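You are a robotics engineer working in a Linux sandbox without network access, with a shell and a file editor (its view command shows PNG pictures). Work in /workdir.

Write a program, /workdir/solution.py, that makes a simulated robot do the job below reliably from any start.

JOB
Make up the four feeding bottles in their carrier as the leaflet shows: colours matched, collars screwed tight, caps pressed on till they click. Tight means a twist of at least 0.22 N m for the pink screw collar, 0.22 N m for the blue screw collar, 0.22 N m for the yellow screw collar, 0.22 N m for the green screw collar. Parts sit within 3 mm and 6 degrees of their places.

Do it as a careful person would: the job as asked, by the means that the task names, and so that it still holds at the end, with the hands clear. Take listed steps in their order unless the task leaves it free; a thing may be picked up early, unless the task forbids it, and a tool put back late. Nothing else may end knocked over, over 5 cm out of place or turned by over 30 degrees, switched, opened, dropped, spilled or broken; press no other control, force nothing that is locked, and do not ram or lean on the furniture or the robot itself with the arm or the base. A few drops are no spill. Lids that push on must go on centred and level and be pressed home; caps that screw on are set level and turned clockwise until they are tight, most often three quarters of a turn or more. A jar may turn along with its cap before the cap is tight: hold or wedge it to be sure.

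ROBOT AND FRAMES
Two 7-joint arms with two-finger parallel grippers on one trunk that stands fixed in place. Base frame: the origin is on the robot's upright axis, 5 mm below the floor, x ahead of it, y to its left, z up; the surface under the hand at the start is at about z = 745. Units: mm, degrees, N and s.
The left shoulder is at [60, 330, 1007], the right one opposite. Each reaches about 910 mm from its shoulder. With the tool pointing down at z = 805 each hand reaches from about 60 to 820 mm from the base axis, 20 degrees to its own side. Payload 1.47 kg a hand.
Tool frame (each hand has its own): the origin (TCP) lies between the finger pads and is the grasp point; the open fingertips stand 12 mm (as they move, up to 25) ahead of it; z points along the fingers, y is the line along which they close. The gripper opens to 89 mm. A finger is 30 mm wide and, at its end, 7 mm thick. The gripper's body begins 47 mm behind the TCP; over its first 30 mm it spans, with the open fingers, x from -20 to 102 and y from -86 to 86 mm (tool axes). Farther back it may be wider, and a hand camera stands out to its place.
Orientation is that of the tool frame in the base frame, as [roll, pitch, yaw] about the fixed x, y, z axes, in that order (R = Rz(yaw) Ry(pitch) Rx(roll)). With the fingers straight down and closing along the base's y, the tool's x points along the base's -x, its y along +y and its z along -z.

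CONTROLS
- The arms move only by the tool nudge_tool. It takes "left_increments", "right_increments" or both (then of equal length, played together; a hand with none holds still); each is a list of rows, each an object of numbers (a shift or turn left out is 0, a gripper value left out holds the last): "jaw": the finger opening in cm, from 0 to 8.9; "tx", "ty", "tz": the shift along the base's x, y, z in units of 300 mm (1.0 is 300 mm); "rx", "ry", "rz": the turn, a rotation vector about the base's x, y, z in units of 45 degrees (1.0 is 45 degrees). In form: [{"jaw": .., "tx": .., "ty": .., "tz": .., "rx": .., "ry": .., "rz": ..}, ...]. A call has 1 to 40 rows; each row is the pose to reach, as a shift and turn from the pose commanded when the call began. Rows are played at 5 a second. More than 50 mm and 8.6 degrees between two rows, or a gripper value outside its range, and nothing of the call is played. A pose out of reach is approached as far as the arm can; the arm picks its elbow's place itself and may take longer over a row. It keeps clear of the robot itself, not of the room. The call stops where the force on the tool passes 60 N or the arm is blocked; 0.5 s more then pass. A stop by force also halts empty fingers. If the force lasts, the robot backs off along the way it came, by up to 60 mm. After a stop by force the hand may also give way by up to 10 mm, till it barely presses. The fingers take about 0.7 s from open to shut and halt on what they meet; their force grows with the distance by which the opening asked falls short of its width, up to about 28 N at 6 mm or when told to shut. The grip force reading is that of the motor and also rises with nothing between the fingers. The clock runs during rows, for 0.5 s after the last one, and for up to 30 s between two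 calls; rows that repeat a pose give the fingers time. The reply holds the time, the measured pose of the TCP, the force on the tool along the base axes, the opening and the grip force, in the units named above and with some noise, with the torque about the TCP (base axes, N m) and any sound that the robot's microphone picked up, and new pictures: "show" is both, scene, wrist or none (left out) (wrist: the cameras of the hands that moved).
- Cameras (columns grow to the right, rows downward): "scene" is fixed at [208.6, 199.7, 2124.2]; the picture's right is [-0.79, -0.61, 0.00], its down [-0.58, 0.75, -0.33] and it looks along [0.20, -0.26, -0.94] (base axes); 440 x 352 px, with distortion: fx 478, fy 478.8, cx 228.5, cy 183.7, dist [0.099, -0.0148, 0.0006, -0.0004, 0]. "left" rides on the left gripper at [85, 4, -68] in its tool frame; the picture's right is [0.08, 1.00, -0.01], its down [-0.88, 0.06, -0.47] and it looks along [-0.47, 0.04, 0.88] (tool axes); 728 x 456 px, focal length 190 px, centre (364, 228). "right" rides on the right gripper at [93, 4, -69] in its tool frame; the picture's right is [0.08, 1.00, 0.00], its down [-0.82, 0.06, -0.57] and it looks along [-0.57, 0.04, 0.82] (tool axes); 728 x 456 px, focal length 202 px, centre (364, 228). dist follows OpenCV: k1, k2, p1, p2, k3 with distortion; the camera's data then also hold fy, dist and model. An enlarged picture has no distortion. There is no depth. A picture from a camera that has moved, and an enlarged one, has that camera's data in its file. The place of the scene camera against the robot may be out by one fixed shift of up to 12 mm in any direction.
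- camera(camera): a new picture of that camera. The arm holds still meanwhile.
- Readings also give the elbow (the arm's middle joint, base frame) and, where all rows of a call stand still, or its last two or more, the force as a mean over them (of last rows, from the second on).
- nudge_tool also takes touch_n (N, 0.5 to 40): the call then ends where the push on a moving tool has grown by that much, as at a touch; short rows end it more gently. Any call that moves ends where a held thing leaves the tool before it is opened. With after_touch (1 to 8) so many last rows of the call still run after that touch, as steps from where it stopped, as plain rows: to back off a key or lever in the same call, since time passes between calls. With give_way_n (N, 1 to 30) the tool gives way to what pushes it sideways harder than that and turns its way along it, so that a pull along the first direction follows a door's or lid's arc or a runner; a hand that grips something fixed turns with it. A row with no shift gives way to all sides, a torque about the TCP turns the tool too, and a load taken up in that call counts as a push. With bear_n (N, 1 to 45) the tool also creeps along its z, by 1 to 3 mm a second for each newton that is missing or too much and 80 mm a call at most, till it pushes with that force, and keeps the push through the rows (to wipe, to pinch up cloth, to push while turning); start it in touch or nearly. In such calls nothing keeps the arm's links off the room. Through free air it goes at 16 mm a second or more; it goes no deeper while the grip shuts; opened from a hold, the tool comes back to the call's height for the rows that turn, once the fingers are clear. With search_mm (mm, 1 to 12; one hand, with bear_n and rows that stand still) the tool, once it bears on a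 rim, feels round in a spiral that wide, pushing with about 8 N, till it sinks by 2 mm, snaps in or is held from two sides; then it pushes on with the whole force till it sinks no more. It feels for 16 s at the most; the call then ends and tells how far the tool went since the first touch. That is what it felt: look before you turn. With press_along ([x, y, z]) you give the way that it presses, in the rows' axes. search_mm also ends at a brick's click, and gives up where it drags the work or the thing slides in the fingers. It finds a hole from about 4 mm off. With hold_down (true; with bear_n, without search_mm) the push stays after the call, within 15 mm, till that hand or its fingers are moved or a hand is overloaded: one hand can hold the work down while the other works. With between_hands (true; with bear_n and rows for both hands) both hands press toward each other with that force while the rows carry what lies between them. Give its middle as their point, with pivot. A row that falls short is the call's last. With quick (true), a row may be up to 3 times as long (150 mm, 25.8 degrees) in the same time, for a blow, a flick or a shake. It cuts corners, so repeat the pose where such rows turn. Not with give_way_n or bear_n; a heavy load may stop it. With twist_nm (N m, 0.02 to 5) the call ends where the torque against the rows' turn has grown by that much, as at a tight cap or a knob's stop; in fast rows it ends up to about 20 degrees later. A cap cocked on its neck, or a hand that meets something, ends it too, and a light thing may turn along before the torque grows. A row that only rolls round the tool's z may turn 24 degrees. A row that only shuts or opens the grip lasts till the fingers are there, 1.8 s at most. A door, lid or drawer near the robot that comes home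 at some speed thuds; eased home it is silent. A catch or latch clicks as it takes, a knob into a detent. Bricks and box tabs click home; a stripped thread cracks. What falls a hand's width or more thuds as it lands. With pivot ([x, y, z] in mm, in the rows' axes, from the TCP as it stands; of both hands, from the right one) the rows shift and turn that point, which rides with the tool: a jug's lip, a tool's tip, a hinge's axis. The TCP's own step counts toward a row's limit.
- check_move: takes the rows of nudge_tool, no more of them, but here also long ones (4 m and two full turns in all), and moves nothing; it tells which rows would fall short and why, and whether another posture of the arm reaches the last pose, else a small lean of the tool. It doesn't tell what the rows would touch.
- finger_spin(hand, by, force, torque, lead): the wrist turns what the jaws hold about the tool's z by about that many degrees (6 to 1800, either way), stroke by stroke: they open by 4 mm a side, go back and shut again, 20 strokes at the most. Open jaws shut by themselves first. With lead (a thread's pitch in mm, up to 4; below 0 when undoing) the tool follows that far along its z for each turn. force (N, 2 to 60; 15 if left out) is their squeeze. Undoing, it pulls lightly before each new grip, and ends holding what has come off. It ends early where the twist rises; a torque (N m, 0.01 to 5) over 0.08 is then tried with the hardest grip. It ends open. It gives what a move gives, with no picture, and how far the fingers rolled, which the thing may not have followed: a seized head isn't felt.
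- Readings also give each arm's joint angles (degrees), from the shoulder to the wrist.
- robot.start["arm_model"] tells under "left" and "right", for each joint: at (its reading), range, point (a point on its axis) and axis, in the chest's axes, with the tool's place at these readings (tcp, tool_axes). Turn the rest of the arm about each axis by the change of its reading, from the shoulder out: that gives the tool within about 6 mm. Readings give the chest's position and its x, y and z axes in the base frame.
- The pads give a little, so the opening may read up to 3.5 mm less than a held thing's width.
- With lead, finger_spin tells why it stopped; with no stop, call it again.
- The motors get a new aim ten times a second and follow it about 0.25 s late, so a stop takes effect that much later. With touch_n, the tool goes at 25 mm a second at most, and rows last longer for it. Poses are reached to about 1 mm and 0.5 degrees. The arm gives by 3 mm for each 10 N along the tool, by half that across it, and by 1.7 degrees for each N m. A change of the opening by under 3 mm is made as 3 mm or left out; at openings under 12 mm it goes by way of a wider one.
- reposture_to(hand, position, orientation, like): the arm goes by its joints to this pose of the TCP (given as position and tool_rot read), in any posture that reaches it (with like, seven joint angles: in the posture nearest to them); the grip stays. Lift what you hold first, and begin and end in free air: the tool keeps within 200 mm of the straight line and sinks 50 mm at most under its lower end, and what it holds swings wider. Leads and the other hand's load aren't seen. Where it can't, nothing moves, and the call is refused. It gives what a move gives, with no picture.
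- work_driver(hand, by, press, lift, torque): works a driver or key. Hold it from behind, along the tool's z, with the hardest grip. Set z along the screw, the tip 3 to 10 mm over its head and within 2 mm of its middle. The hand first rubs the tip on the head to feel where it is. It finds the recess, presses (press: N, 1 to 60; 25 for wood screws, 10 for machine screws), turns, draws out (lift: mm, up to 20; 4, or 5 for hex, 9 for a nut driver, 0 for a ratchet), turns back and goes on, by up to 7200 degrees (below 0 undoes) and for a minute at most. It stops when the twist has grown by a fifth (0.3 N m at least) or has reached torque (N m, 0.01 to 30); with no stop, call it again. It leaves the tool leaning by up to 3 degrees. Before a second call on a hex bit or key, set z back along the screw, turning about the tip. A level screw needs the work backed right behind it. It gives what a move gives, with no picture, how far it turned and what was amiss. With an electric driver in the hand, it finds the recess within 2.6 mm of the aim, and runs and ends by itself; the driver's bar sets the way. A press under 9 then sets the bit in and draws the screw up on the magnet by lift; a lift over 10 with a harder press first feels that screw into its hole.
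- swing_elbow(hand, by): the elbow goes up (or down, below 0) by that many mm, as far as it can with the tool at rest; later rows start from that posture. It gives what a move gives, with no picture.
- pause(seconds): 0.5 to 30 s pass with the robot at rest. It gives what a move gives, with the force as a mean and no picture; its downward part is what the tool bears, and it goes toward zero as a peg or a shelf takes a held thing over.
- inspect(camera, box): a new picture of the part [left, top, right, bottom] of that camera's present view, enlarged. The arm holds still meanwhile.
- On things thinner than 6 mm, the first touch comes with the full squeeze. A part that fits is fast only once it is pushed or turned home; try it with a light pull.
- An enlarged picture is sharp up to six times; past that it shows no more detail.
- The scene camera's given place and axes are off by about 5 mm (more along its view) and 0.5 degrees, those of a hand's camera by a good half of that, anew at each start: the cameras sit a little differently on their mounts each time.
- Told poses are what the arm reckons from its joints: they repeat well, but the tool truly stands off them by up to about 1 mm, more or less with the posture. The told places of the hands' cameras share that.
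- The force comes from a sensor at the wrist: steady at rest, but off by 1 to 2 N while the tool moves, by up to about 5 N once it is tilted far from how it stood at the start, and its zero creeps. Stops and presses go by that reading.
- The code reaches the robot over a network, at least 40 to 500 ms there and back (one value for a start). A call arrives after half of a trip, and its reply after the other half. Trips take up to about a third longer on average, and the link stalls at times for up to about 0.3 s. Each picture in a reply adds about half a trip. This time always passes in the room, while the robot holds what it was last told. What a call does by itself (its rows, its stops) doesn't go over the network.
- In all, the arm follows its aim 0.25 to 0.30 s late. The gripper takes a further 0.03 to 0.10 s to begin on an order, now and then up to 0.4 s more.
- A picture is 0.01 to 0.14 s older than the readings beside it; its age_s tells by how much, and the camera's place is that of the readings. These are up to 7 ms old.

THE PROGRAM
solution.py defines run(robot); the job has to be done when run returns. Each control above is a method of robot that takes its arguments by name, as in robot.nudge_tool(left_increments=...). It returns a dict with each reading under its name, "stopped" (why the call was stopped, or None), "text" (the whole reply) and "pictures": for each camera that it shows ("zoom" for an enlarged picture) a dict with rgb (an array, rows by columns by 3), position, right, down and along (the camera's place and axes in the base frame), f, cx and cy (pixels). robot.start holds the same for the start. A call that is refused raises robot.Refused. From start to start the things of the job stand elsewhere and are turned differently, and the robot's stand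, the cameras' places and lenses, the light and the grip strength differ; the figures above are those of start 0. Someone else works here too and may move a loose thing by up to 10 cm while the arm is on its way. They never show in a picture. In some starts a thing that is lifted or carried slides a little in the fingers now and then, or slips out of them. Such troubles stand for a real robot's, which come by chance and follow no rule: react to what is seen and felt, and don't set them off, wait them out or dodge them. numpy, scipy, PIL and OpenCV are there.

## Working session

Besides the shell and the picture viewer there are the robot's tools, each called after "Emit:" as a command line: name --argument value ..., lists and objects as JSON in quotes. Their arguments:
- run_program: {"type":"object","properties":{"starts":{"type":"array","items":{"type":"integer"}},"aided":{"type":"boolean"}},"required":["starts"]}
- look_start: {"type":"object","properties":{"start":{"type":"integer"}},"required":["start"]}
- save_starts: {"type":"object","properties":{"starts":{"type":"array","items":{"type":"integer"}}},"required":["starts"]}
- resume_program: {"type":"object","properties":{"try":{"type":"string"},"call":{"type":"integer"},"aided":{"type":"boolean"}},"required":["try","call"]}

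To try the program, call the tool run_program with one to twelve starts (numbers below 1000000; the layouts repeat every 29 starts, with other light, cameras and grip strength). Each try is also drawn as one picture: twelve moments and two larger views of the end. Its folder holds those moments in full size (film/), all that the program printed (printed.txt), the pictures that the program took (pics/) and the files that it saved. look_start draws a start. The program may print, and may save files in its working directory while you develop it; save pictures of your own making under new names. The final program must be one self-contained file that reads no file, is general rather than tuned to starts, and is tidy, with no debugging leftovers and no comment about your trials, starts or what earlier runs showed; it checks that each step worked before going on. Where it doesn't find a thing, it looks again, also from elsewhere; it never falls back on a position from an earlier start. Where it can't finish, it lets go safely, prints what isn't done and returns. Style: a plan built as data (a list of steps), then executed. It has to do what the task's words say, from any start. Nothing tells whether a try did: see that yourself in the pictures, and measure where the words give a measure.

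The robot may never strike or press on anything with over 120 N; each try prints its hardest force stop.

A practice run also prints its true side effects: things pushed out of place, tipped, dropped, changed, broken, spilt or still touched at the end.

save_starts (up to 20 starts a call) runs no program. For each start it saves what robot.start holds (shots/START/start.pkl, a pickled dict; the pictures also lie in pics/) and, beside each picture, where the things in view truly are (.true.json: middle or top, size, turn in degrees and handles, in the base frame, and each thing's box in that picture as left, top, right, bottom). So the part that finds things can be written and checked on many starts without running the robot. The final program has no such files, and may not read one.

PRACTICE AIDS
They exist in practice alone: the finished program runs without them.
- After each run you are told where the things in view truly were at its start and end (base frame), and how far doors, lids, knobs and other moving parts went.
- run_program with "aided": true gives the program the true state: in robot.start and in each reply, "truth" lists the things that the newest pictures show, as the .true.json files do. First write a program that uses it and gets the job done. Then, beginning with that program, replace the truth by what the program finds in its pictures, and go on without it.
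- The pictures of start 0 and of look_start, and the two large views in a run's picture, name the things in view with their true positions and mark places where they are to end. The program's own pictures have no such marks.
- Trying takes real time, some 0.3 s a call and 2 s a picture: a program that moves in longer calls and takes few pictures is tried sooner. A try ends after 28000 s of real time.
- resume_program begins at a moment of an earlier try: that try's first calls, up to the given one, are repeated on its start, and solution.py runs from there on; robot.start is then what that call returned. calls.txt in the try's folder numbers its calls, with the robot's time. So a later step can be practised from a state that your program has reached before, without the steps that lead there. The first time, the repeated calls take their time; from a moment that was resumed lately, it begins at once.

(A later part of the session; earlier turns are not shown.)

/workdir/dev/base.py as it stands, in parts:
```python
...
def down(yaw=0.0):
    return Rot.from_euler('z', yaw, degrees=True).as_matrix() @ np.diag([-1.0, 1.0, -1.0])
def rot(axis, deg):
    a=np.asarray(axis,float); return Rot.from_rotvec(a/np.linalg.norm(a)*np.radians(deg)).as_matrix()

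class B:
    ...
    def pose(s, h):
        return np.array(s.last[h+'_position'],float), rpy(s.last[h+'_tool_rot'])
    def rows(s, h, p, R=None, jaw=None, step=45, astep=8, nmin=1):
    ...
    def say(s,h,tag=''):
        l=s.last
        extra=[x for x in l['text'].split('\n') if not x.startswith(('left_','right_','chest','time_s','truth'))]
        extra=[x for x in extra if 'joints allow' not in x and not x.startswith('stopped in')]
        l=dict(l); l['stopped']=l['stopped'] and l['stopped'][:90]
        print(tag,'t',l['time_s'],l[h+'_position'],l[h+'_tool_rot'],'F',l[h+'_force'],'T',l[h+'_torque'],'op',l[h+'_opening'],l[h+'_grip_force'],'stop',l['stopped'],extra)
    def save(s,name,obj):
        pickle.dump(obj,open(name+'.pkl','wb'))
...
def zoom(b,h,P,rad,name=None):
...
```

Emit:
resume_program --try "007_start2" --call 79 --aided true

```text
start 2: the program ran to its end; ended at 222 s after 24 calls; force stops 0; side effects: fb collar pink is still touched; fb teat2 is still touched; picture: runs/008_start2/film.png
truly, at the start (base frame, mm): bottle carrier middle [527.0, 11.0, 749.0], turned -97.0 degrees; pink feeding bottle middle [494.0, -359.0, 790.0], turned -173.0 degrees; vent tube middle [632.0, 283.0, 773.0], turned -14.0 degrees; latex teat middle [482.0, 314.0, 754.0], turned -91.0 degrees; blue feeding bottle middle [531.0, -170.0, 790.0], turned 158.0 degrees; vent tube middle [571.0, 250.0, 773.0], turned -23.0 degrees; latex teat middle [426.0, 270.0, 754.0], turned 67.0 degrees; yellow feeding bottle middle [637.0, 398.0, 790.0], turned 133.0 degrees; vent tube middle [535.0, -280.0, 749.0], turned -43.0 degrees; latex teat middle [378.0, -269.0, 754.0], turned -67.0 degrees; green feeding bottle middle [641.0,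 217.0, 790.0], turned 49.0 degrees; vent tube middle [438.0, -289.0, 773.0], turned -16.0 degrees; latex teat middle [312.0, -265.0, 754.0], turned -75.0 degrees; pink screw collar middle [315.0, -196.0, 746.0], turned 18.0 degrees; teat cap middle [581.0, 322.0, 755.0], turned -4.0 degrees; blue screw collar middle [431.0, 381.0, 746.0], turned -103.0 degrees
truly, at the end (base frame, mm): bottle carrier middle [531.0, 18.0, 749.0], turned -101.0 degrees; pink feeding bottle middle [586.0, 56.0, 796.0], turned -137.0 degrees; vent tube middle [632.0, 283.0, 773.0], turned -14.0 degrees; latex teat middle [482.0, 314.0, 754.0], turned -91.0 degrees; blue feeding bottle middle [531.0, -170.0, 790.0], turned 158.0 degrees; vent tube middle [571.0, 250.0, 773.0], turned -23.0 degrees; latex teat middle [426.0, 270.0, 754.0], turned 67.0 degrees; yellow feeding bottle middle [637.0, 398.0, 790.0], turned 133.0 degrees; vent tube middle [540.0, -285.0, 749.0], turned -43.0 degrees; latex teat middle [588.0, 56.0, 871.0], turned -64.0 degrees; green feeding bottle middle [641.0, 217.0, 790.0], turned 49.0 degrees; vent tube middle [587.0, 56.0, 828.0], turned -3.0 degrees; latex teat middle [312.0, -265.0, 754.0], turned -75.0 degrees; pink screw collar middle [586.0, 56.0, 855.0], turned 157.0 degrees; teat cap middle [581.0, 322.0, 755.0], turned -4.0 degrees; blue screw collar middle [431.0, 381.0, 746.0], turned -103.0 degrees
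41, 0.06] op 54.9 27.4 stop None []
      bottle [585.0, 53.0, 796.0] -40.0 collar [584.0, 53.0, 855.0] -47.0 0 rel 353.0 carrier [530.0, 16.0, 749.0] -100.0
turn t 196.1 [587.4, 54.1, 843.0] [-179.9, -1.1, 16.1] F [-1.4, -2.7, 25.2] T [0.09, 0.21, 0.1] op 54.9 27.3 stop None []
      bottle [585.0, 53.0, 796.0] -41.0 collar [585.0, 53.0, 855.0] -79.0 0 rel 322.0 carrier [530.0, 16.0, 749.0] -100.0
turn t 198.3 [587.2, 53.8, 842.8] [-179.5, -0.9, -15.8] F [-2.1, -3.0, 24.6] T [-0.22, 0.08, 0.15] op 54.9 27.6 stop None []
      bottle [585.0, 54.0, 796.0] -64.0 collar [585.0, 54.0, 855.0] -110.0 0 rel 314.0 carrier [530.0, 16.0, 749.0] -100.0
turn t 200.7 [586.8, 52.6, 842.7] [-179.4, -0.5, -47.7] F [-3.8, -4.9, 25.3] T [-0.32, 0.13, 0.24] op 54.9 27.5 stop None []
      bottle [585.0, 54.0, 796.0] -94.0 collar [585.0, 54.0, 855.0] -142.0 0 rel 312.0 carrier [530.0, 16.0, 749.0] -100.0
turn t 202.9 [586.8, 53.3, 842.6] [-179.3, -0.2, -79.7] F [-4.1, -4.3, 24.8] T [-0.17, 0.09, 0.17] op 55.2 27.5 stop None []
      bottle [586.0, 55.0, 796.0] -125.0 collar [586.0, 56.0, 855.0] -174.0 0 rel 311.0 carrier [531.0, 18.0, 749.0] -101.0
shut t 210.5 [584.7, 57.4, 841.0] [178.8, -1.4, 80.2] F [-2.2, 1.8, 22.1] T [0.07, 0.45, -0.02] op 55.2 28.0 stop None []
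turn t 212.7 [587.3, 55.9, 840.9] [179.0, -1.8, 48.3] F [-0.3, -0.5, 25.4] T [-0.02, 0.3, 0.11] op 55.2 28.1 stop None []
      bottle [585.0, 54.0, 796.0] -62.0 collar [585.0, 53.0, 855.0] -75.0 0 rel 347.0 carrier [531.0, 18.0, 749.0] -101.0
turn t 214.9 [587.6, 54.8, 840.6] [179.2, -1.7, 16.2] F [-0.5, -1.3, 25.0] T [0.08, 0.17, 0.1] op 55.2 27.5 stop None []
      bottle [585.0, 54.0, 796.0] -92.0 collar [585.0, 54.0, 855.0] -107.0 0 rel 345.0 carrier [531.0, 18.0, 749.0] -101.0
turn t 217.3 [588.1, 54.4, 840.4] [179.6, -1.4, -16.1] F [-0.8, -1.6, 25.4] T [-0.16, 0.14, 0.05] op 55.6 28.1 stop None []
      bottle [585.0, 55.0, 796.0] -113.0 collar [585.0, 55.0, 855.0] -139.0 0 rel 334.0 carrier [531.0, 18.0, 749.0] -101.0
turn t 219.5 [587.8, 53.3, 840.3] [179.8, -1.1, -48.1] F [-2.2, -2.8, 25.2] T [-0.22, 0.16, 0.06] op 55.2 28.2 stop None []
      bottle [586.0, 56.0, 796.0] -127.0 collar [586.0, 55.0, 855.0] -171.0 0 rel 316.0 carrier [531.0, 18.0, 749.0] -101.0
turn t 221.7 [586.8, 53.0, 840.0] [179.7, -0.5, -79.8] F [-4.8, -3.8, 24.5] T [-0.17, 0.04, 0.07] op 55.2 27.7 stop None []
      bottle [586.0, 56.0, 796.0] -137.0 collar [586.0, 56.0, 855.0] 157.0 0 rel 294.0 carrier [531.0, 18.0, 749.0] -101.0
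```

```bash
cd /workdir/runs/008*; cut -c1-300 printed.txt
```

```text
 t 167.9 [582.3, 50.9, 871.2] [-179.6, 0.1, -0.2] F [0.0, 0.1, 0.7] T [0.02, 0.06, 0.01] op 55.2 28.3 stop stopped in row 3 (right hand): it sank and bears again, or is held from two sides; the com ['the right tool went since the first touch: [2.6, -0.9, -8.6]']
      bottle [583.0, 51.0, 796.0] -156.0 collar [583.0, 51.0, 858.0] 19.0 0 rel 175.0 carrier [528.0, 14.0, 749.0] -100.0
shut t 173.3 [582.6, 50.8, 871.2] [-179.8, 0.0, 80.1] F [-0.1, -0.2, 0.4] T [0.02, -0.03, 0.0] op 55.6 27.5 stop None []
turn t 175.6 [585.0, 54.3, 868.0] [180.0, -1.0, 47.9] F [-4.5, -3.0, 22.4] T [0.02, 0.11, 0.03] op 55.6 28.3 stop None []
      bottle [584.0, 53.0, 797.0] -158.0 collar [585.0, 55.0, 858.0] -14.0 2 rel 144.0 carrier [528.0, 14.0, 749.0] -100.0
turn t 177.8 [585.8, 53.8, 864.1] [-179.8, -1.3, 15.9] F [-4.3, -3.3, 24.1] T [-0.19, -0.02, 0.03] op 55.2 26.0 stop None []
      bottle [584.0, 53.0, 797.0] -158.0 collar [585.0, 53.0, 857.0] -49.0 2 rel 109.0 carrier [528.0, 14.0, 749.0] -100.0
turn t 180.0 [585.6, 53.1, 863.6] [-179.8, -0.8, -16.1] F [-6.3, -4.8, 25.8] T [-0.39, 0.16, 0.04] op 55.2 26.1 stop None []
      bottle [584.0, 53.0, 797.0] -159.0 collar [585.0, 53.0, 857.0] -81.0 1 rel 78.0 carrier [528.0, 14.0, 749.0] -100.0
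turn t 182.2 [585.4, 53.5, 862.2] [-179.1, -0.3, -48.1] F [-4.8, -3.7, 25.7] T [-0.31, 0.33, 0.03] op 55.2 26.1 stop None []
      bottle [585.0, 54.0, 796.0] -160.0 collar [585.0, 54.0, 856.0] -114.0 0 rel 46.0 carrier [530.0, 16.0, 749.0] -100.0
turn t 184.5 [585.0, 53.8, 861.7] [-179.3, 0.3, -79.8] F [-4.9, -3.6, 24.6] T [-0.11, 0.26, 0.03] op 55.2 26.3 stop None []
      bottle [585.0, 55.0, 796.0] -160.0 collar [585.0, 55.0, 856.0] -146.0 0 rel 14.0 carrier [530.0, 16.0, 749.0] -100.0
shut t 191.7 [582.3, 52.5, 845.3] [179.6, -0.6, 80.1] F [0.0, 1.0, 5.4] T [0.02, 0.09, 0.0] op 55.2 28.0 stop None []
turn t 193.9 [586.0, 54.7, 843.7] [179.9, -0.9, 48.2] F [-2.6, -2.3, 24.8] T [0.06, 0.41, 0.06] op 54.9 27.4 stop None []
      bottle [585.0, 53.0, 796.0] -40.0 collar [584.0, 53.0, 855.0] -47.0 0 rel 353.0 carrier [530.0, 16.0, 749.0] -100.0
turn t 196.1 [587.4, 54.1, 843.0] [-179.9, -1.1, 16.1] F [-1.4, -2.7, 25.2] T [0.09, 0.21, 0.1] op 54.9 27.3 stop None []
      bottle [585.0, 53.0, 796.0] -41.0 collar [585.0, 53.0, 855.0] -79.0 0 rel 322.0 carrier [530.0, 16.0, 749.0] -100.0
turn t 198.3 [587.2, 53.8, 842.8] [-179.5, -0.9, -15.8] F [-2.1, -3.0, 24.6] T [-0.22, 0.08, 0.15] op 54.9 27.6 stop None []
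      bottle [585.0, 54.0, 796.0] -64.0 collar [585.0, 54.0, 855.0] -110.0 0 rel 314.0 carrier [530.0, 16.0, 749.0] -100.0
turn t 200.7 [586.8, 52.6, 842.7] [-179.4, -0.5, -47.7] F [-3.8, -4.9, 25.3] T [-0.32, 0.13, 0.24] op 54.9 27.5 stop None []
      bottle [585.0, 54.0, 796.0] -94.0 collar [585.0, 54.0, 855.0] -142.0 0 rel 312.0 carrier [530.0, 16.0, 749.0] -100.0
turn t 202.9 [586.8, 53.3, 842.6] [-179.3, -0.2, -79.7] F [-4.1, -4.3, 24.8] T [-0.17, 0.09, 0.17] op 55.2 27.5 stop None []
      bottle [586.0, 55.0, 796.0] -125.0 collar [586.0, 56.0, 855.0] -174.0 0 rel 311.0 carrier [531.0, 18.0, 749.0] -101.0
shut t 210.5 [584.7, 57.4, 841.0] [178.8, -1.4, 80.2] F [-2.2, 1.8, 22.1] T [0.07, 0.45, -0.02] op 55.2 28.0 stop None []
turn t 212.7 [587.3, 55.9, 840.9] [179.0, -1.8, 48.3] F [-0.3, -0.5, 25.4] T [-0.02, 0.3, 0.11] op 55.2 28.1 stop None []
      bottle [585.0, 54.0, 796.0] -62.0 collar [585.0, 53.0, 855.0] -75.0 0 rel 347.0 carrier [531.0, 18.0, 749.0] -101.0
turn t 214.9 [587.6, 54.8, 840.6] [179.2, -1.7, 16.2] F [-0.5, -1.3, 25.0] T [0.08, 0.17, 0.1] op 55.2 27.5 stop None []
      bottle [585.0, 54.0, 796.0] -92.0 collar [585.0, 54.0, 855.0] -107.0 0 rel 345.0 carrier [531.0, 18.0, 749.0] -101.0
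turn t 217.3 [588.1, 54.4, 840.4] [179.6, -1.4, -16.1] F [-0.8, -1.6, 25.4] T [-0.16, 0.14, 0.05] op 55.6 28.1 stop None []
      bottle [585.0, 55.0, 796.0] -113.0 collar [585.0, 55.0, 855.0] -139.0 0 rel 334.0 carrier [531.0, 18.0, 749.0] -101.0
turn t 219.5 [587.8, 53.3, 840.3] [179.8, -1.1, -48.1] F [-2.2, -2.8, 25.2] T [-0.22, 0.16, 0.06] op 55.2 28.2 stop None []
      bottle [586.0, 56.0, 796.0] -127.0 collar [586.0, 55.0, 855.0] -171.0 0 rel 316.0 carrier [531.0, 18.0, 749.0] -101.0
turn t 221.7 [586.8, 53.0, 840.0] [179.7, -0.5, -79.8] F [-4.8, -3.8, 24.5] T [-0.17, 0.04, 0.07] op 55.2 27.7 stop None []
      bottle [586.0, 56.0, 796.0] -137.0 collar [586.0, 56.0, 855.0] 157.0 0 rel 294.0 carrier [531.0, 18.0, 749.0] -101.0
```

```bash
cd /workdir; cat > dev/e6.py <<'E'
def both(b,pl,pr,R=None,jaw=None,nmin=1,**k):
    n=max(len(b.rows('left',pl,R)),len(b.rows('right',pr,R)),nmin)
    L=b.rows('left',pl,R,jaw,nmin=n); Rr=b.rows('right',pr,R,jaw,nmin=n)
    b.last=b.r.nudge_tool(left_increments=L+L[-1:],right_increments=Rr+Rr[-1:],**k); return b.last
def run(robot):
    b=B(robot); out=[]
    K=[t for t in robot.start['truth'] if 'carrier' in t['name']][0]['centre']
    both(b,[450,330,1050],[450,-330,1050])
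    for h,sg in (('left',1),('right',-1)):
        b.last=robot.reposture_to(hand=h,position=[450,330*sg,1050],orientation=[180,0,0],like=[0,-10,0,110,0,80,0])
    R=rot([0,1,0],-25)@down(180)
    def keep(kind,h,pic): out.append(dict(kind=kind,hand=h,pic=pic,p=b.pose(h)[0],R=b.pose(h)[1],opening=b.last[h+'_opening'],read={k:v for k,v in b.last.items() if k!='pictures'}))
    for i,(x,y) in enumerate(((420,420),(620,420),(620,130),(420,130))):
        r=both(b,[x,y,970],[x,-y,970],R,show='wrist')
        for h in ('left','right'):
            keep('survey',h,r['pictures'][h]); b.say(h); print(b.last[h+'_joint angles'])
            if i>=2:
                z=zoom(b,h,K,105)
                if z: keep('carrier',h,z['pictures']['zoom'])
        if i==1:
            both(b,[600,350,970],[600,-350,970],rot([0,1,0],-50)@down(180))
            for w in (30,89):
                b.last=robot.nudge_tool(left_increments=[{'jaw':w/10}],right_increments=[{'jaw':w/10}])
                for h in ('left','right'):
                    p,Q=b.pose(h); keep('finger',h,zoom(b,h,p,42)['pictures']['zoom'])
    b.save('data',out)
E
cat dev/base.py dev/e6.py > solution.py
```

```text
(no output)
```

Emit:
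run_program --starts '[1,5,14,22]' --aided true

```text
start 1: the program ran to its end; ended at 27 s after 18 calls; force stops 0; side effects: none; picture: runs/009_start1/film.png
truly, at the start (base frame, mm): bottle carrier middle [713.0, -66.0, 760.0], turned -104.0 degrees; pink feeding bottle middle [767.0, -274.0, 804.0], turned 51.0 degrees; vent tube middle [793.0, 208.0, 786.0], turned 43.0 degrees; latex teat middle [675.0, 219.0, 766.0], turned 99.0 degrees; blue feeding bottle middle [839.0, 289.0, 804.0], turned -35.0 degrees; vent tube middle [707.0, 170.0, 786.0], turned -52.0 degrees; latex teat middle [592.0, 211.0, 766.0], turned 118.0 degrees; yellow feeding bottle middle [695.0, -458.0, 804.0], turned -3.0 degrees; vent tube middle [760.0, -367.0, 760.0], turned -177.0 degrees; latex teat middle [586.0, -343.0, 766.0], turned 70.0 degrees; green feeding bottle middle [775.0, 94.0, 804.0], turned -65.0 degrees; vent tube middle [650.0, -371.0, 786.0], turned 43.0 degrees; latex teat middle [517.0, -348.0, 766.0], turned 33.0 degrees; pink screw collar middle [527.0, -259.0, 758.0], turned 3.0 degrees; teat cap middle [738.0, 242.0, 767.0], turned 123.0 degrees; blue screw collar middle [620.0, -233.0, 758.0], turned -109.0 degrees
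truly, at the end (base frame, mm): bottle carrier middle [713.0, -66.0, 760.0], turned -104.0 degrees; pink feeding bottle middle [767.0, -274.0, 804.0], turned 51.0 degrees; vent tube middle [793.0, 208.0, 786.0], turned 43.0 degrees; latex teat middle [675.0, 219.0, 766.0], turned 99.0 degrees; blue feeding bottle middle [839.0, 289.0, 804.0], turned -35.0 degrees; vent tube middle [707.0, 170.0, 786.0], turned -52.0 degrees; latex teat middle [592.0, 211.0, 766.0], turned 118.0 degrees; yellow feeding bottle middle [695.0, -458.0, 804.0], turned -3.0 degrees; vent tube middle [760.0, -367.0, 760.0], turned -177.0 degrees; latex teat middle [586.0, -343.0, 766.0], turned 70.0 degrees; green feeding bottle middle [775.0, 94.0, 804.0], turned -65.0 degrees; vent tube middle [650.0, -371.0, 786.0], turned 43.0 degrees; latex teat middle [517.0, -348.0, 766.0], turned 33.0 degrees; pink screw collar middle [527.0, -259.0, 758.0], turned 3.0 degrees; teat cap middle [738.0, 242.0, 767.0], turned 123.0 degrees; blue screw collar middle [620.0, -233.0, 758.0], turned -109.0 degrees
 t 11.6 [419.5, 419.7, 969.6] [-179.9, -25.0, 0.3] F [0.0, 0.3, 0.1] T [-0.05, 0.0, -0.01] op 88.7 0.2 stop None []
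[-5.3, -37.4, -11.5, 157.8, -0.8, 34.9, -15.2]
 t 11.6 [419.8, -420.1, 970.0] [179.9, -24.9, 0.1] F [-0.1, 0.1, -0.5] T [-0.01, -0.06, 0.0] op 88.7 0.1 stop None []
[-4.4, -37.4, -12.6, 157.5, -1.8, 35.1, -14.9]
 t 13.7 [620.5, 419.4, 970.3] [179.8, -25.1, -0.2] F [-0.2, 0.2, 0.3] T [-0.02, -0.01, -0.01] op 88.7 0.1 stop None []
[2.4, 3.7, -12.5, 121.4, 10.3, 30.7, -17.9]
 t 13.7 [620.4, -419.8, 969.9] [-179.7, -25.1, -0.1] F [-0.5, 0.0, -0.2] T [0.0, -0.1, 0.01] op 88.7 0.2 stop None []
[4.3, 3.8, -14.5, 121.4, 10.8, 30.6, -18.0]
 t 24.0 [620.1, 129.9, 969.6] [179.9, -25.2, 0.3] F [-0.1, 0.2, 0.3] T [-0.03, 0.0, -0.02] op 88.7 0.1 stop None []
[-6.3, 10.6, 29.4, 113.4, -24.6, 36.0, 39.1]
 t 24.0 [620.2, -129.2, 969.6] [-179.9, -25.0, -0.5] F [-0.2, 0.0, -0.3] T [0.01, -0.08, 0.02] op 88.7 0.0 stop None []
[-9.4, 11.2, 32.9, 113.0, -25.9, 36.8, 40.4]
 t 26.2 [419.9, 130.5, 969.8] [-179.9, -24.8, -0.2] F [0.1, 0.1, -0.3] T [0.0, -0.01, -0.01] op 88.7 0.1 stop None []
[4.3, -28.4, 28.8, 148.6, 0.4, 35.4, 32.2]
 t 26.2 [419.3, -130.8, 969.7] [-179.9, -25.1, 0.0] F [-0.3, 0.1, -0.3] T [-0.01, -0.08, 0.01] op 88.7 0.0 stop None []
[2.1, -29.3, 31.1, 148.9, 2.5, 35.2, 30.9]

start 5: the program ran to its end; ended at 28 s after 18 calls; force stops 0; side effects: none; picture: runs/009_start5/film.png
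truly, at the start (base frame, mm): bottle carrier middle [493.0, 119.0, 766.0], turned -81.0 degrees; pink feeding bottle middle [627.0, -248.0, 808.0], turned 73.0 degrees; vent tube middle [726.0, 480.0, 782.0], turned 70.0 degrees; latex teat middle [457.0, 430.0, 771.0], turned 65.0 degrees; blue feeding bottle middle [629.0, -78.0, 808.0], turned 24.0 degrees; vent tube middle [538.0, 370.0, 791.0], turned -160.0 degrees; latex teat middle [380.0, 408.0, 771.0], turned 62.0 degrees; yellow feeding bottle middle [583.0, 328.0, 808.0], turned 28.0 degrees; vent tube middle [740.0, -169.0, 762.0], turned -172.0 degrees; latex teat middle [496.0, -141.0, 771.0], turned 112.0 degrees; green feeding bottle middle [588.0, 521.0, 808.0], turned 45.0 degrees; vent tube middle [568.0, -201.0, 791.0], turned 91.0 degrees; latex teat middle [413.0, -181.0, 771.0], turned 70.0 degrees; pink screw collar middle [400.0, 481.0, 763.0], turned -149.0 degrees; teat cap middle [556.0, 453.0, 773.0], turned -171.0 degrees; blue screw collar middle [486.0, -46.0, 763.0], turned 6.0 degrees
truly, at the end (base frame, mm): bottle carrier middle [493.0, 119.0, 766.0], turned -81.0 degrees; pink feeding bottle middle [627.0, -248.0, 808.0], turned 73.0 degrees; vent tube middle [726.0, 480.0, 782.0], turned 70.0 degrees; latex teat middle [457.0, 430.0, 771.0], turned 65.0 degrees; blue feeding bottle middle [629.0, -78.0, 808.0], turned 24.0 degrees; vent tube middle [538.0, 370.0, 791.0], turned -160.0 degrees; latex teat middle [380.0, 408.0, 771.0], turned 62.0 degrees; yellow feeding bottle middle [583.0, 328.0, 808.0], turned 28.0 degrees; vent tube middle [740.0, -169.0, 762.0], turned -172.0 degrees; latex teat middle [496.0, -141.0, 771.0], turned 112.0 degrees; green feeding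 bottle middle [588.0, 521.0, 808.0], turned 45.0 degrees; vent tube middle [568.0, -201.0, 791.0], turned 91.0 degrees; latex teat middle [413.0, -181.0, 771.0], turned 70.0 degrees; pink screw collar middle [400.0, 481.0, 763.0], turned -149.0 degrees; teat cap middle [556.0, 453.0, 773.0], turned -171.0 degrees; blue screw collar middle [486.0, -46.0, 763.0], turned 6.0 degrees
 t 11.1 [419.6, 419.5, 970.0] [-179.8, -24.9, -0.2] F [0.6, -0.8, 0.2] T [0.11, 0.1, 0.05] op 89.0 0.0 stop None []
[-4.4, -37.4, -12.4, 157.6, -1.7, 35.0, -15.0]
 t 11.1 [419.9, -420.1, 969.9] [179.8, -24.7, 0.4] F [-0.4, -0.5, 0.1] T [0.07, -0.04, 0.03] op 89.0 0.2 stop None []
[-4.4, -37.2, -12.5, 157.3, -1.6, 35.4, -15.3]
 t 13.4 [620.5, 420.1, 970.1] [-179.9, -25.1, -0.2] F [0.6, -1.1, 0.0] T [0.18, 0.08, 0.07] op 89.0 0.0 stop None []
[3.5, 3.7, -13.7, 121.5, 10.1, 30.5, -17.7]
 t 13.4 [620.2, -420.0, 970.0] [179.7, -25.3, 0.0] F [-0.1, -0.4, 0.3] T [0.06, 0.01, 0.03] op 89.0 0.1 stop None []
[3.5, 3.6, -13.5, 121.7, 9.5, 30.1, -16.9]
 t 24.6 [619.9, 129.9, 970.0] [180.0, -25.2, 0.1] F [0.9, -0.9, 0.2] T [0.14, 0.13, 0.07] op 88.3 0.1 stop None []
[1.3, 9.9, 21.4, 113.5, -22.1, 35.6, 37.4]
 t 24.6 [620.3, -129.1, 970.2] [179.9, -25.1, 0.1] F [-0.3, -0.5, 0.3] T [0.06, -0.02, 0.03] op 89.0 0.0 stop None []
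[-3.6, 10.5, 26.7, 113.1, -23.7, 36.1, 38.3]
 t 27.5 [419.9, 130.0, 969.6] [179.9, -25.0, 0.0] F [1.0, -1.2, 0.2] T [0.17, 0.13, 0.07] op 88.3 0.0 stop None []
[7.5, -27.6, 25.8, 148.7, -2.8, 35.2, 34.9]
 t 27.5 [419.7, -131.1, 970.3] [-179.9, -25.0, 0.0] F [-0.3, -0.7, 0.2] T [0.1, -0.02, 0.04] op 89.0 0.0 stop None []
[6.5, -28.2, 26.6, 148.8, -1.6, 35.3, 33.7]

start 14: the program ran to its end; ended at 29 s after 18 calls; force stops 0; side effects: none; picture: runs/009_start14/film.png
truly, at the start (base frame, mm): bottle carrier middle [635.0, 103.0, 767.0], turned -91.0 degrees; pink feeding bottle middle [761.0, -110.0, 810.0], turned 1.0 degrees; vent tube middle [852.0, 477.0, 788.0], turned -81.0 degrees; latex teat middle [588.0, 384.0, 772.0], turned 106.0 degrees; blue feeding bottle middle [773.0, 306.0, 810.0], turned 71.0 degrees; vent tube middle [686.0, 324.0, 792.0], turned 41.0 degrees; latex teat middle [540.0, 306.0, 772.0], turned -148.0 degrees; yellow feeding bottle middle [759.0, -286.0, 810.0], turned -86.0 degrees; vent tube middle [754.0, -206.0, 767.0], turned 85.0 degrees; latex teat middle [620.0, -199.0, 772.0], turned 95.0 degrees; green feeding bottle middle [751.0, 484.0, 810.0], turned 93.0 degrees; vent tube middle [685.0, -228.0, 792.0], turned -173.0 degrees; latex teat middle [528.0, -231.0, 772.0], turned -82.0 degrees; pink screw collar middle [639.0, -96.0, 764.0], turned 137.0 degrees; teat cap middle [682.0, 403.0, 774.0], turned 122.0 degrees; blue screw collar middle [566.0, -131.0, 764.0], turned 167.0 degrees
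truly, at the end (base frame, mm): bottle carrier middle [635.0, 103.0, 767.0], turned -91.0 degrees; pink feeding bottle middle [761.0, -110.0, 810.0], turned 1.0 degrees; vent tube middle [852.0, 477.0, 788.0], turned -81.0 degrees; latex teat middle [588.0, 384.0, 772.0], turned 106.0 degrees; blue feeding bottle middle [773.0, 306.0, 810.0], turned 71.0 degrees; vent tube middle [686.0, 324.0, 792.0], turned 41.0 degrees; latex teat middle [540.0, 306.0, 772.0], turned -148.0 degrees; yellow feeding bottle middle [759.0, -286.0, 810.0], turned -86.0 degrees; vent tube middle [754.0, -206.0, 767.0], turned 85.0 degrees; latex teat middle [620.0, -199.0, 772.0], turned 95.0 degrees; green feeding bottle middle [751.0, 484.0, 810.0], turned 93.0 degrees; vent tube middle [685.0, -228.0, 792.0], turned -173.0 degrees; latex teat middle [528.0, -231.0, 772.0], turned -82.0 degrees; pink screw collar middle [639.0, -96.0, 764.0], turned 137.0 degrees; teat cap middle [682.0, 403.0, 774.0], turned 122.0 degrees; blue screw collar middle [566.0, -131.0, 764.0], turned 167.0 degrees
 t 12.2 [420.0, 419.5, 970.4] [-179.9, -24.9, 0.2] F [0.5, -0.3, 0.2] T [0.05, 0.09, 0.02] op 88.8 0.0 stop None []
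[-3.9, -37.4, -12.9, 157.4, -2.4, 35.1, -13.9]
 t 12.2 [418.9, -420.5, 969.5] [180.0, -25.0, -0.3] F [-0.1, -0.3, 0.3] T [0.04, 0.0, 0.04] op 88.8 0.1 stop None []
[-4.6, -37.5, -12.5, 157.7, -1.6, 35.0, -14.8]
 t 14.3 [621.0, 420.7, 969.2] [179.9, -25.1, -0.2] F [0.3, -0.4, 0.1] T [0.05, 0.04, 0.04] op 88.8 0.2 stop None []
[4.7, 3.9, -14.9, 121.3, 10.7, 30.6, -18.3]
 t 14.3 [621.5, -419.7, 970.2] [180.0, -24.7, 0.3] F [-0.3, -0.3, -0.1] T [0.04, -0.07, 0.04] op 88.8 0.0 stop None []
[3.7, 4.1, -13.9, 120.8, 10.2, 31.2, -17.8]
 t 26.0 [620.3, 129.4, 969.8] [179.9, -24.9, 0.1] F [0.7, -0.5, 0.3] T [0.07, 0.12, 0.03] op 88.8 0.1 stop None []
[-10.0, 11.2, 33.5, 112.9, -25.7, 36.8, 39.6]
 t 26.0 [620.1, -129.8, 969.9] [180.0, -25.0, 0.0] F [-0.1, -0.3, 0.3] T [0.05, -0.01, 0.04] op 88.8 0.0 stop None []
[-9.7, 11.1, 33.1, 113.1, -25.6, 36.6, 39.5]
 t 28.6 [420.0, 130.5, 970.4] [179.8, -25.0, 0.1] F [0.6, -0.6, 0.3] T [0.08, 0.1, 0.03] op 88.8 0.0 stop None []
[-0.3, -29.9, 33.4, 148.7, 5.1, 35.4, 28.9]
 t 28.6 [419.6, -130.2, 969.9] [-179.9, -25.1, 0.0] F [-0.2, -0.2, 0.2] T [0.03, -0.02, 0.04] op 88.8 0.0 stop None []
[2.0, -29.2, 31.3, 148.8, 2.6, 35.2, 30.9]

start 22: the program ran to its end; ended at 27 s after 18 calls; force stops 0; side effects: none; picture: runs/009_start22/film.png
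truly, at the start (base frame, mm): bottle carrier middle [616.0, -19.0, 754.0], turned -18.0 degrees; pink feeding bottle middle [705.0, -407.0, 795.0], turned 80.0 degrees; vent tube middle [764.0, 251.0, 754.0], turned 162.0 degrees; latex teat middle [625.0, 245.0, 759.0], turned -137.0 degrees; blue feeding bottle middle [757.0, 337.0, 795.0], turned 13.0 degrees; vent tube middle [673.0, 181.0, 778.0], turned 74.0 degrees; latex teat middle [533.0, 243.0, 759.0], turned 130.0 degrees; yellow feeding bottle middle [737.0, -245.0, 795.0], turned 71.0 degrees; vent tube middle [817.0, -278.0, 750.0], turned -21.0 degrees; latex teat middle [589.0, -298.0, 759.0], turned -95.0 degrees; green feeding bottle middle [807.0, 65.0, 791.0], turned -174.0 degrees; vent tube middle [645.0, -350.0, 778.0], turned -156.0 degrees; latex teat middle [519.0, -296.0, 759.0], turned -120.0 degrees; pink screw collar middle [616.0, 362.0, 752.0], turned 73.0 degrees; teat cap middle [683.0, 276.0, 761.0], turned -77.0 degrees; blue screw collar middle [626.0, -201.0, 752.0], turned 61.0 degrees
truly, at the end (base frame, mm): bottle carrier middle [616.0, -19.0, 754.0], turned -18.0 degrees; pink feeding bottle middle [705.0, -407.0, 795.0], turned 80.0 degrees; vent tube middle [764.0, 251.0, 754.0], turned 162.0 degrees; latex teat middle [625.0, 245.0, 759.0], turned -137.0 degrees; blue feeding bottle middle [757.0, 337.0, 795.0], turned 13.0 degrees; vent tube middle [673.0, 181.0, 778.0], turned 74.0 degrees; latex teat middle [533.0, 243.0, 759.0], turned 130.0 degrees; yellow feeding bottle middle [737.0, -245.0, 795.0], turned 71.0 degrees; vent tube middle [817.0, -278.0, 750.0], turned -21.0 degrees; latex teat middle [589.0, -298.0, 759.0], turned -95.0 degrees; green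 feeding bottle middle [807.0, 65.0, 791.0], turned -174.0 degrees; vent tube middle [645.0, -350.0, 778.0], turned -156.0 degrees; latex teat middle [519.0, -296.0, 759.0], turned -120.0 degrees; pink screw collar middle [616.0, 362.0, 752.0], turned 73.0 degrees; teat cap middle [683.0, 276.0, 761.0], turned -77.0 degrees; blue screw collar middle [626.0, -201.0, 752.0], turned 61.0 degrees
 t 11.5 [419.8, 420.3, 969.7] [-179.9, -25.0, 0.3] F [-0.1, 0.0, 0.0] T [0.01, -0.01, 0.0] op 88.8 0.0 stop None []
[-5.0, -37.4, -12.0, 157.7, -1.3, 34.8, -14.9]
 t 11.5 [419.8, -419.2, 970.1] [-179.8, -25.0, 0.0] F [0.2, -0.2, 0.5] T [-0.02, 0.05, 0.02] op 88.8 0.1 stop None []
[-4.2, -37.4, -12.8, 157.5, -1.4, 35.1, -15.1]
 t 13.5 [620.3, 418.8, 970.5] [179.8, -25.1, 0.0] F [0.0, 0.1, -0.1] T [-0.01, 0.0, -0.01] op 88.8 0.1 stop None []
[2.8, 3.7, -12.9, 121.4, 10.2, 30.6, -17.5]
 t 13.5 [620.4, -421.2, 970.0] [179.9, -25.0, -0.4] F [0.2, -0.1, 0.3] T [-0.04, 0.04, 0.02] op 88.8 0.1 stop None []
[3.9, 3.8, -14.1, 121.3, 9.6, 30.6, -16.8]
 t 23.6 [619.8, 130.0, 969.6] [-180.0, -24.6, 0.0] F [-0.3, -0.5, -0.2] T [0.06, -0.03, 0.01] op 88.5 0.2 stop None []
[-4.9, 10.7, 28.0, 112.9, -23.7, 36.8, 38.3]
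 t 23.6 [620.0, -129.9, 969.5] [-179.9, -25.0, 0.1] F [0.1, -0.1, 0.3] T [-0.03, 0.04, 0.02] op 88.8 0.0 stop None []
[-5.1, 10.5, 28.2, 113.3, -23.9, 36.0, 38.3]
 t 26.4 [420.4, 129.4, 970.9] [179.9, -25.2, -0.1] F [-0.3, 0.0, 0.0] T [0.0, -0.03, -0.01] op 88.5 0.1 stop None []
[2.8, -28.9, 30.5, 148.5, 1.7, 35.2, 31.5]
 t 26.4 [420.5, -130.5, 970.4] [-179.9, -25.1, 0.1] F [0.4, 0.2, 0.4] T [-0.08, 0.07, 0.0] op 88.8 0.1 stop None []
[2.5, -29.0, 30.6, 148.7, 2.1, 35.2, 31.0]
```

```bash
cd /workdir/runs/; ls; cut -c1-200 009*/printed.txt
```

```text
002_start1
004_start1
005_start2
006_start2
007_start2
008_start2
009_start1
009_start14
009_start22
009_start5
 t 11.6 [419.5, 419.7, 969.6] [-179.9, -25.0, 0.3] F [0.0, 0.3, 0.1] T [-0.05, 0.0, -0.01] op 88.7 0.2 stop None []
[-5.3, -37.4, -11.5, 157.8, -0.8, 34.9, -15.2]
 t 11.6 [419.8, -420.1, 970.0] [179.9, -24.9, 0.1] F [-0.1, 0.1, -0.5] T [-0.01, -0.06, 0.0] op 88.7 0.1 stop None []
[-4.4, -37.4, -12.6, 157.5, -1.8, 35.1, -14.9]
 t 13.7 [620.5, 419.4, 970.3] [179.8, -25.1, -0.2] F [-0.2, 0.2, 0.3] T [-0.02, -0.01, -0.01] op 88.7 0.1 stop None []
[2.4, 3.7, -12.5, 121.4, 10.3, 30.7, -17.9]
 t 13.7 [620.4, -419.8, 969.9] [-179.7, -25.1, -0.1] F [-0.5, 0.0, -0.2] T [0.0, -0.1, 0.01] op 88.7 0.2 stop None []
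[4.3, 3.8, -14.5, 121.4, 10.8, 30.6, -18.0]
 t 24.0 [620.1, 129.9, 969.6] [179.9, -25.2, 0.3] F [-0.1, 0.2, 0.3] T [-0.03, 0.0, -0.02] op 88.7 0.1 stop None []
[-6.3, 10.6, 29.4, 113.4, -24.6, 36.0, 39.1]
 t 24.0 [620.2, -129.2, 969.6] [-179.9, -25.0, -0.5] F [-0.2, 0.0, -0.3] T [0.01, -0.08, 0.02] op 88.7 0.0 stop None []
[-9.4, 11.2, 32.9, 113.0, -25.9, 36.8, 40.4]
 t 26.2 [419.9, 130.5, 969.8] [-179.9, -24.8, -0.2] F [0.1, 0.1, -0.3] T [0.0, -0.01, -0.01] op 88.7 0.1 stop None []
[4.3, -28.4, 28.8, 148.6, 0.4, 35.4, 32.2]
 t 26.2 [419.3, -130.8, 969.7] [-179.9, -25.1, 0.0] F [-0.3, 0.1, -0.3] T [-0.01, -0.08, 0.01] op 88.7 0.0 stop None []
[2.1, -29.3, 31.1, 148.9, 2.5, 35.2, 30.9]
 t 12.2 [420.0, 419.5, 970.4] [-179.9, -24.9, 0.2] F [0.5, -0.3, 0.2] T [0.05, 0.09, 0.02] op 88.8 0.0 stop None []
[-3.9, -37.4, -12.9, 157.4, -2.4, 35.1, -13.9]
 t 12.2 [418.9, -420.5, 969.5] [180.0, -25.0, -0.3] F [-0.1, -0.3, 0.3] T [0.04, 0.0, 0.04] op 88.8 0.1 stop None []
[-4.6, -37.5, -12.5, 157.7, -1.6, 35.0, -14.8]
 t 14.3 [621.0, 420.7, 969.2] [179.9, -25.1, -0.2] F [0.3, -0.4, 0.1] T [0.05, 0.04, 0.04] op 88.8 0.2 stop None []
[4.7, 3.9, -14.9, 121.3, 10.7, 30.6, -18.3]
 t 14.3 [621.5, -419.7, 970.2] [180.0, -24.7, 0.3] F [-0.3, -0.3, -0.1] T [0.04, -0.07, 0.04] op 88.8 0.0 stop None []
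[3.7, 4.1, -13.9, 120.8, 10.2, 31.2, -17.8]
 t 26.0 [620.3, 129.4, 969.8] [179.9, -24.9, 0.1] F [0.7, -0.5, 0.3] T [0.07, 0.12, 0.03] op 88.8 0.1 stop None []
[-10.0, 11.2, 33.5, 112.9, -25.7, 36.8, 39.6]
 t 26.0 [620.1, -129.8, 969.9] [180.0, -25.0, 0.0] F [-0.1, -0.3, 0.3] T [0.05, -0.01, 0.04] op 88.8 0.0 stop None []
[-9.7, 11.1, 33.1, 113.1, -25.6, 36.6, 39.5]
 t 28.6 [420.0, 130.5, 970.4] [179.8, -25.0, 0.1] F [0.6, -0.6, 0.3] T [0.08, 0.1, 0.03] op 88.8 0.0 stop None []
[-0.3, -29.9, 33.4, 148.7, 5.1, 35.4, 28.9]
 t 28.6 [419.6, -130.2, 969.9] [-179.9, -25.1, 0.0] F [-0.2, -0.2, 0.2] T [0.03, -0.02, 0.04] op 88.8 0.0 stop None []
[2.0, -29.2, 31.3, 148.8, 2.6, 35.2, 30.9]
 t 11.5 [419.8, 420.3, 969.7] [-179.9, -25.0, 0.3] F [-0.1, 0.0, 0.0] T [0.01, -0.01, 0.0] op 88.8 0.0 stop None []
[-5.0, -37.4, -12.0, 157.7, -1.3, 34.8, -14.9]
 t 11.5 [419.8, -419.2, 970.1] [-179.8, -25.0, 0.0] F [0.2, -0.2, 0.5] T [-0.02, 0.05, 0.02] op 88.8 0.1 stop None []
[-4.2, -37.4, -12.8, 157.5, -1.4, 35.1, -15.1]
 t 13.5 [620.3, 418.8, 970.5] [179.8, -25.1, 0.0] F [0.0, 0.1, -0.1] T [-0.01, 0.0, -0.01] op 88.8 0.1 stop None []
[2.8, 3.7, -12.9, 121.4, 10.2, 30.6, -17.5]
 t 13.5 [620.4, -421.2, 970.0] [179.9, -25.0, -0.4] F [0.2, -0.1, 0.3] T [-0.04, 0.04, 0.02] op 88.8 0.1 stop None []
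[3.9, 3.8, -14.1, 121.3, 9.6, 30.6, -16.8]
 t 23.6 [619.8, 130.0, 969.6] [-180.0, -24.6, 0.0] F [-0.3, -0.5, -0.2] T [0.06, -0.03, 0.01] op 88.5 0.2 stop None []
[-4.9, 10.7, 28.0, 112.9, -23.7, 36.8, 38.3]
 t 23.6 [620.0, -129.9, 969.5] [-179.9, -25.0, 0.1] F [0.1, -0.1, 0.3] T [-0.03, 0.04, 0.02] op 88.8 0.0 stop None []
[-5.1, 10.5, 28.2, 113.3, -23.9, 36.0, 38.3]
 t 26.4 [420.4, 129.4, 970.9] [179.9, -25.2, -0.1] F [-0.3, 0.0, 0.0] T [0.0, -0.03, -0.01] op 88.5 0.1 stop None []
[2.8, -28.9, 30.5, 148.5, 1.7, 35.2, 31.5]
 t 26.4 [420.5, -130.5, 970.4] [-179.9, -25.1, 0.1] F [0.4, 0.2, 0.4] T [-0.08, 0.07, 0.0] op 88.8 0.1 stop None []
[2.5, -29.0, 30.6, 148.7, 2.1, 35.2, 31.0]
 t 11.1 [419.6, 419.5, 970.0] [-179.8, -24.9, -0.2] F [0.6, -0.8, 0.2] T [0.11, 0.1, 0.05] op 89.0 0.0 stop None []
[-4.4, -37.4, -12.4, 157.6, -1.7, 35.0, -15.0]
 t 11.1 [419.9, -420.1, 969.9] [179.8, -24.7, 0.4] F [-0.4, -0.5, 0.1] T [0.07, -0.04, 0.03] op 89.0 0.2 stop None []
[-4.4, -37.2, -12.5, 157.3, -1.6, 35.4, -15.3]
 t 13.4 [620.5, 420.1, 970.1] [-179.9, -25.1, -0.2] F [0.6, -1.1, 0.0] T [0.18, 0.08, 0.07] op 89.0 0.0 stop None []
[3.5, 3.7, -13.7, 121.5, 10.1, 30.5, -17.7]
 t 13.4 [620.2, -420.0, 970.0] [179.7, -25.3, 0.0] F [-0.1, -0.4, 0.3] T [0.06, 0.01, 0.03] op 89.0 0.1 stop None []
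[3.5, 3.6, -13.5, 121.7, 9.5, 30.1, -16.9]
 t 24.6 [619.9, 129.9, 970.0] [180.0, -25.2, 0.1] F [0.9, -0.9, 0.2] T [0.14, 0.13, 0.07] op 88.3 0.1 stop None []
[1.3, 9.9, 21.4, 113.5, -22.1, 35.6, 37.4]
 t 24.6 [620.3, -129.1, 970.2] [179.9, -25.1, 0.1] F [-0.3, -0.5, 0.3] T [0.06, -0.02, 0.03] op 89.0 0.0 stop None []
[-3.6, 10.5, 26.7, 113.1, -23.7, 36.1, 38.3]
 t 27.5 [419.9, 130.0, 969.6] [179.9, -25.0, 0.0] F [1.0, -1.2, 0.2] T [0.17, 0.13, 0.07] op 88.3 0.0 stop None []
[7.5, -27.6, 25.8, 148.7, -2.8, 35.2, 34.9]
 t 27.5 [419.7, -131.1, 970.3] [-179.9, -25.0, 0.0] F [-0.3, -0.7, 0.2] T [0.1, -0.02, 0.04] op 89.0 0.0 stop None []
[6.5, -28.2, 26.6, 148.8, -1.6, 35.3, 33.7]
```

```bash
cd /workdir
cat > dev/v1.py <<'E'
import pickle,cv2,numpy as np,sys
d=pickle.load(open(sys.argv[1]+'/data.pkl','rb'))
S=[x['pic']['rgb'] for x in d if x['kind']=='survey']
F=[x['pic']['rgb'] for x in d if x['kind']=='finger']
M=np.vstack([np.hstack([S[0],S[1]]),np.hstack([S[2],S[5]]),np.hstack([F[0],F[3]])])
cv2.imwrite('pics/a.png',M[...,::-1])
E
python3 dev/v1.py runs/009_start5
```

```text
(no output)
```

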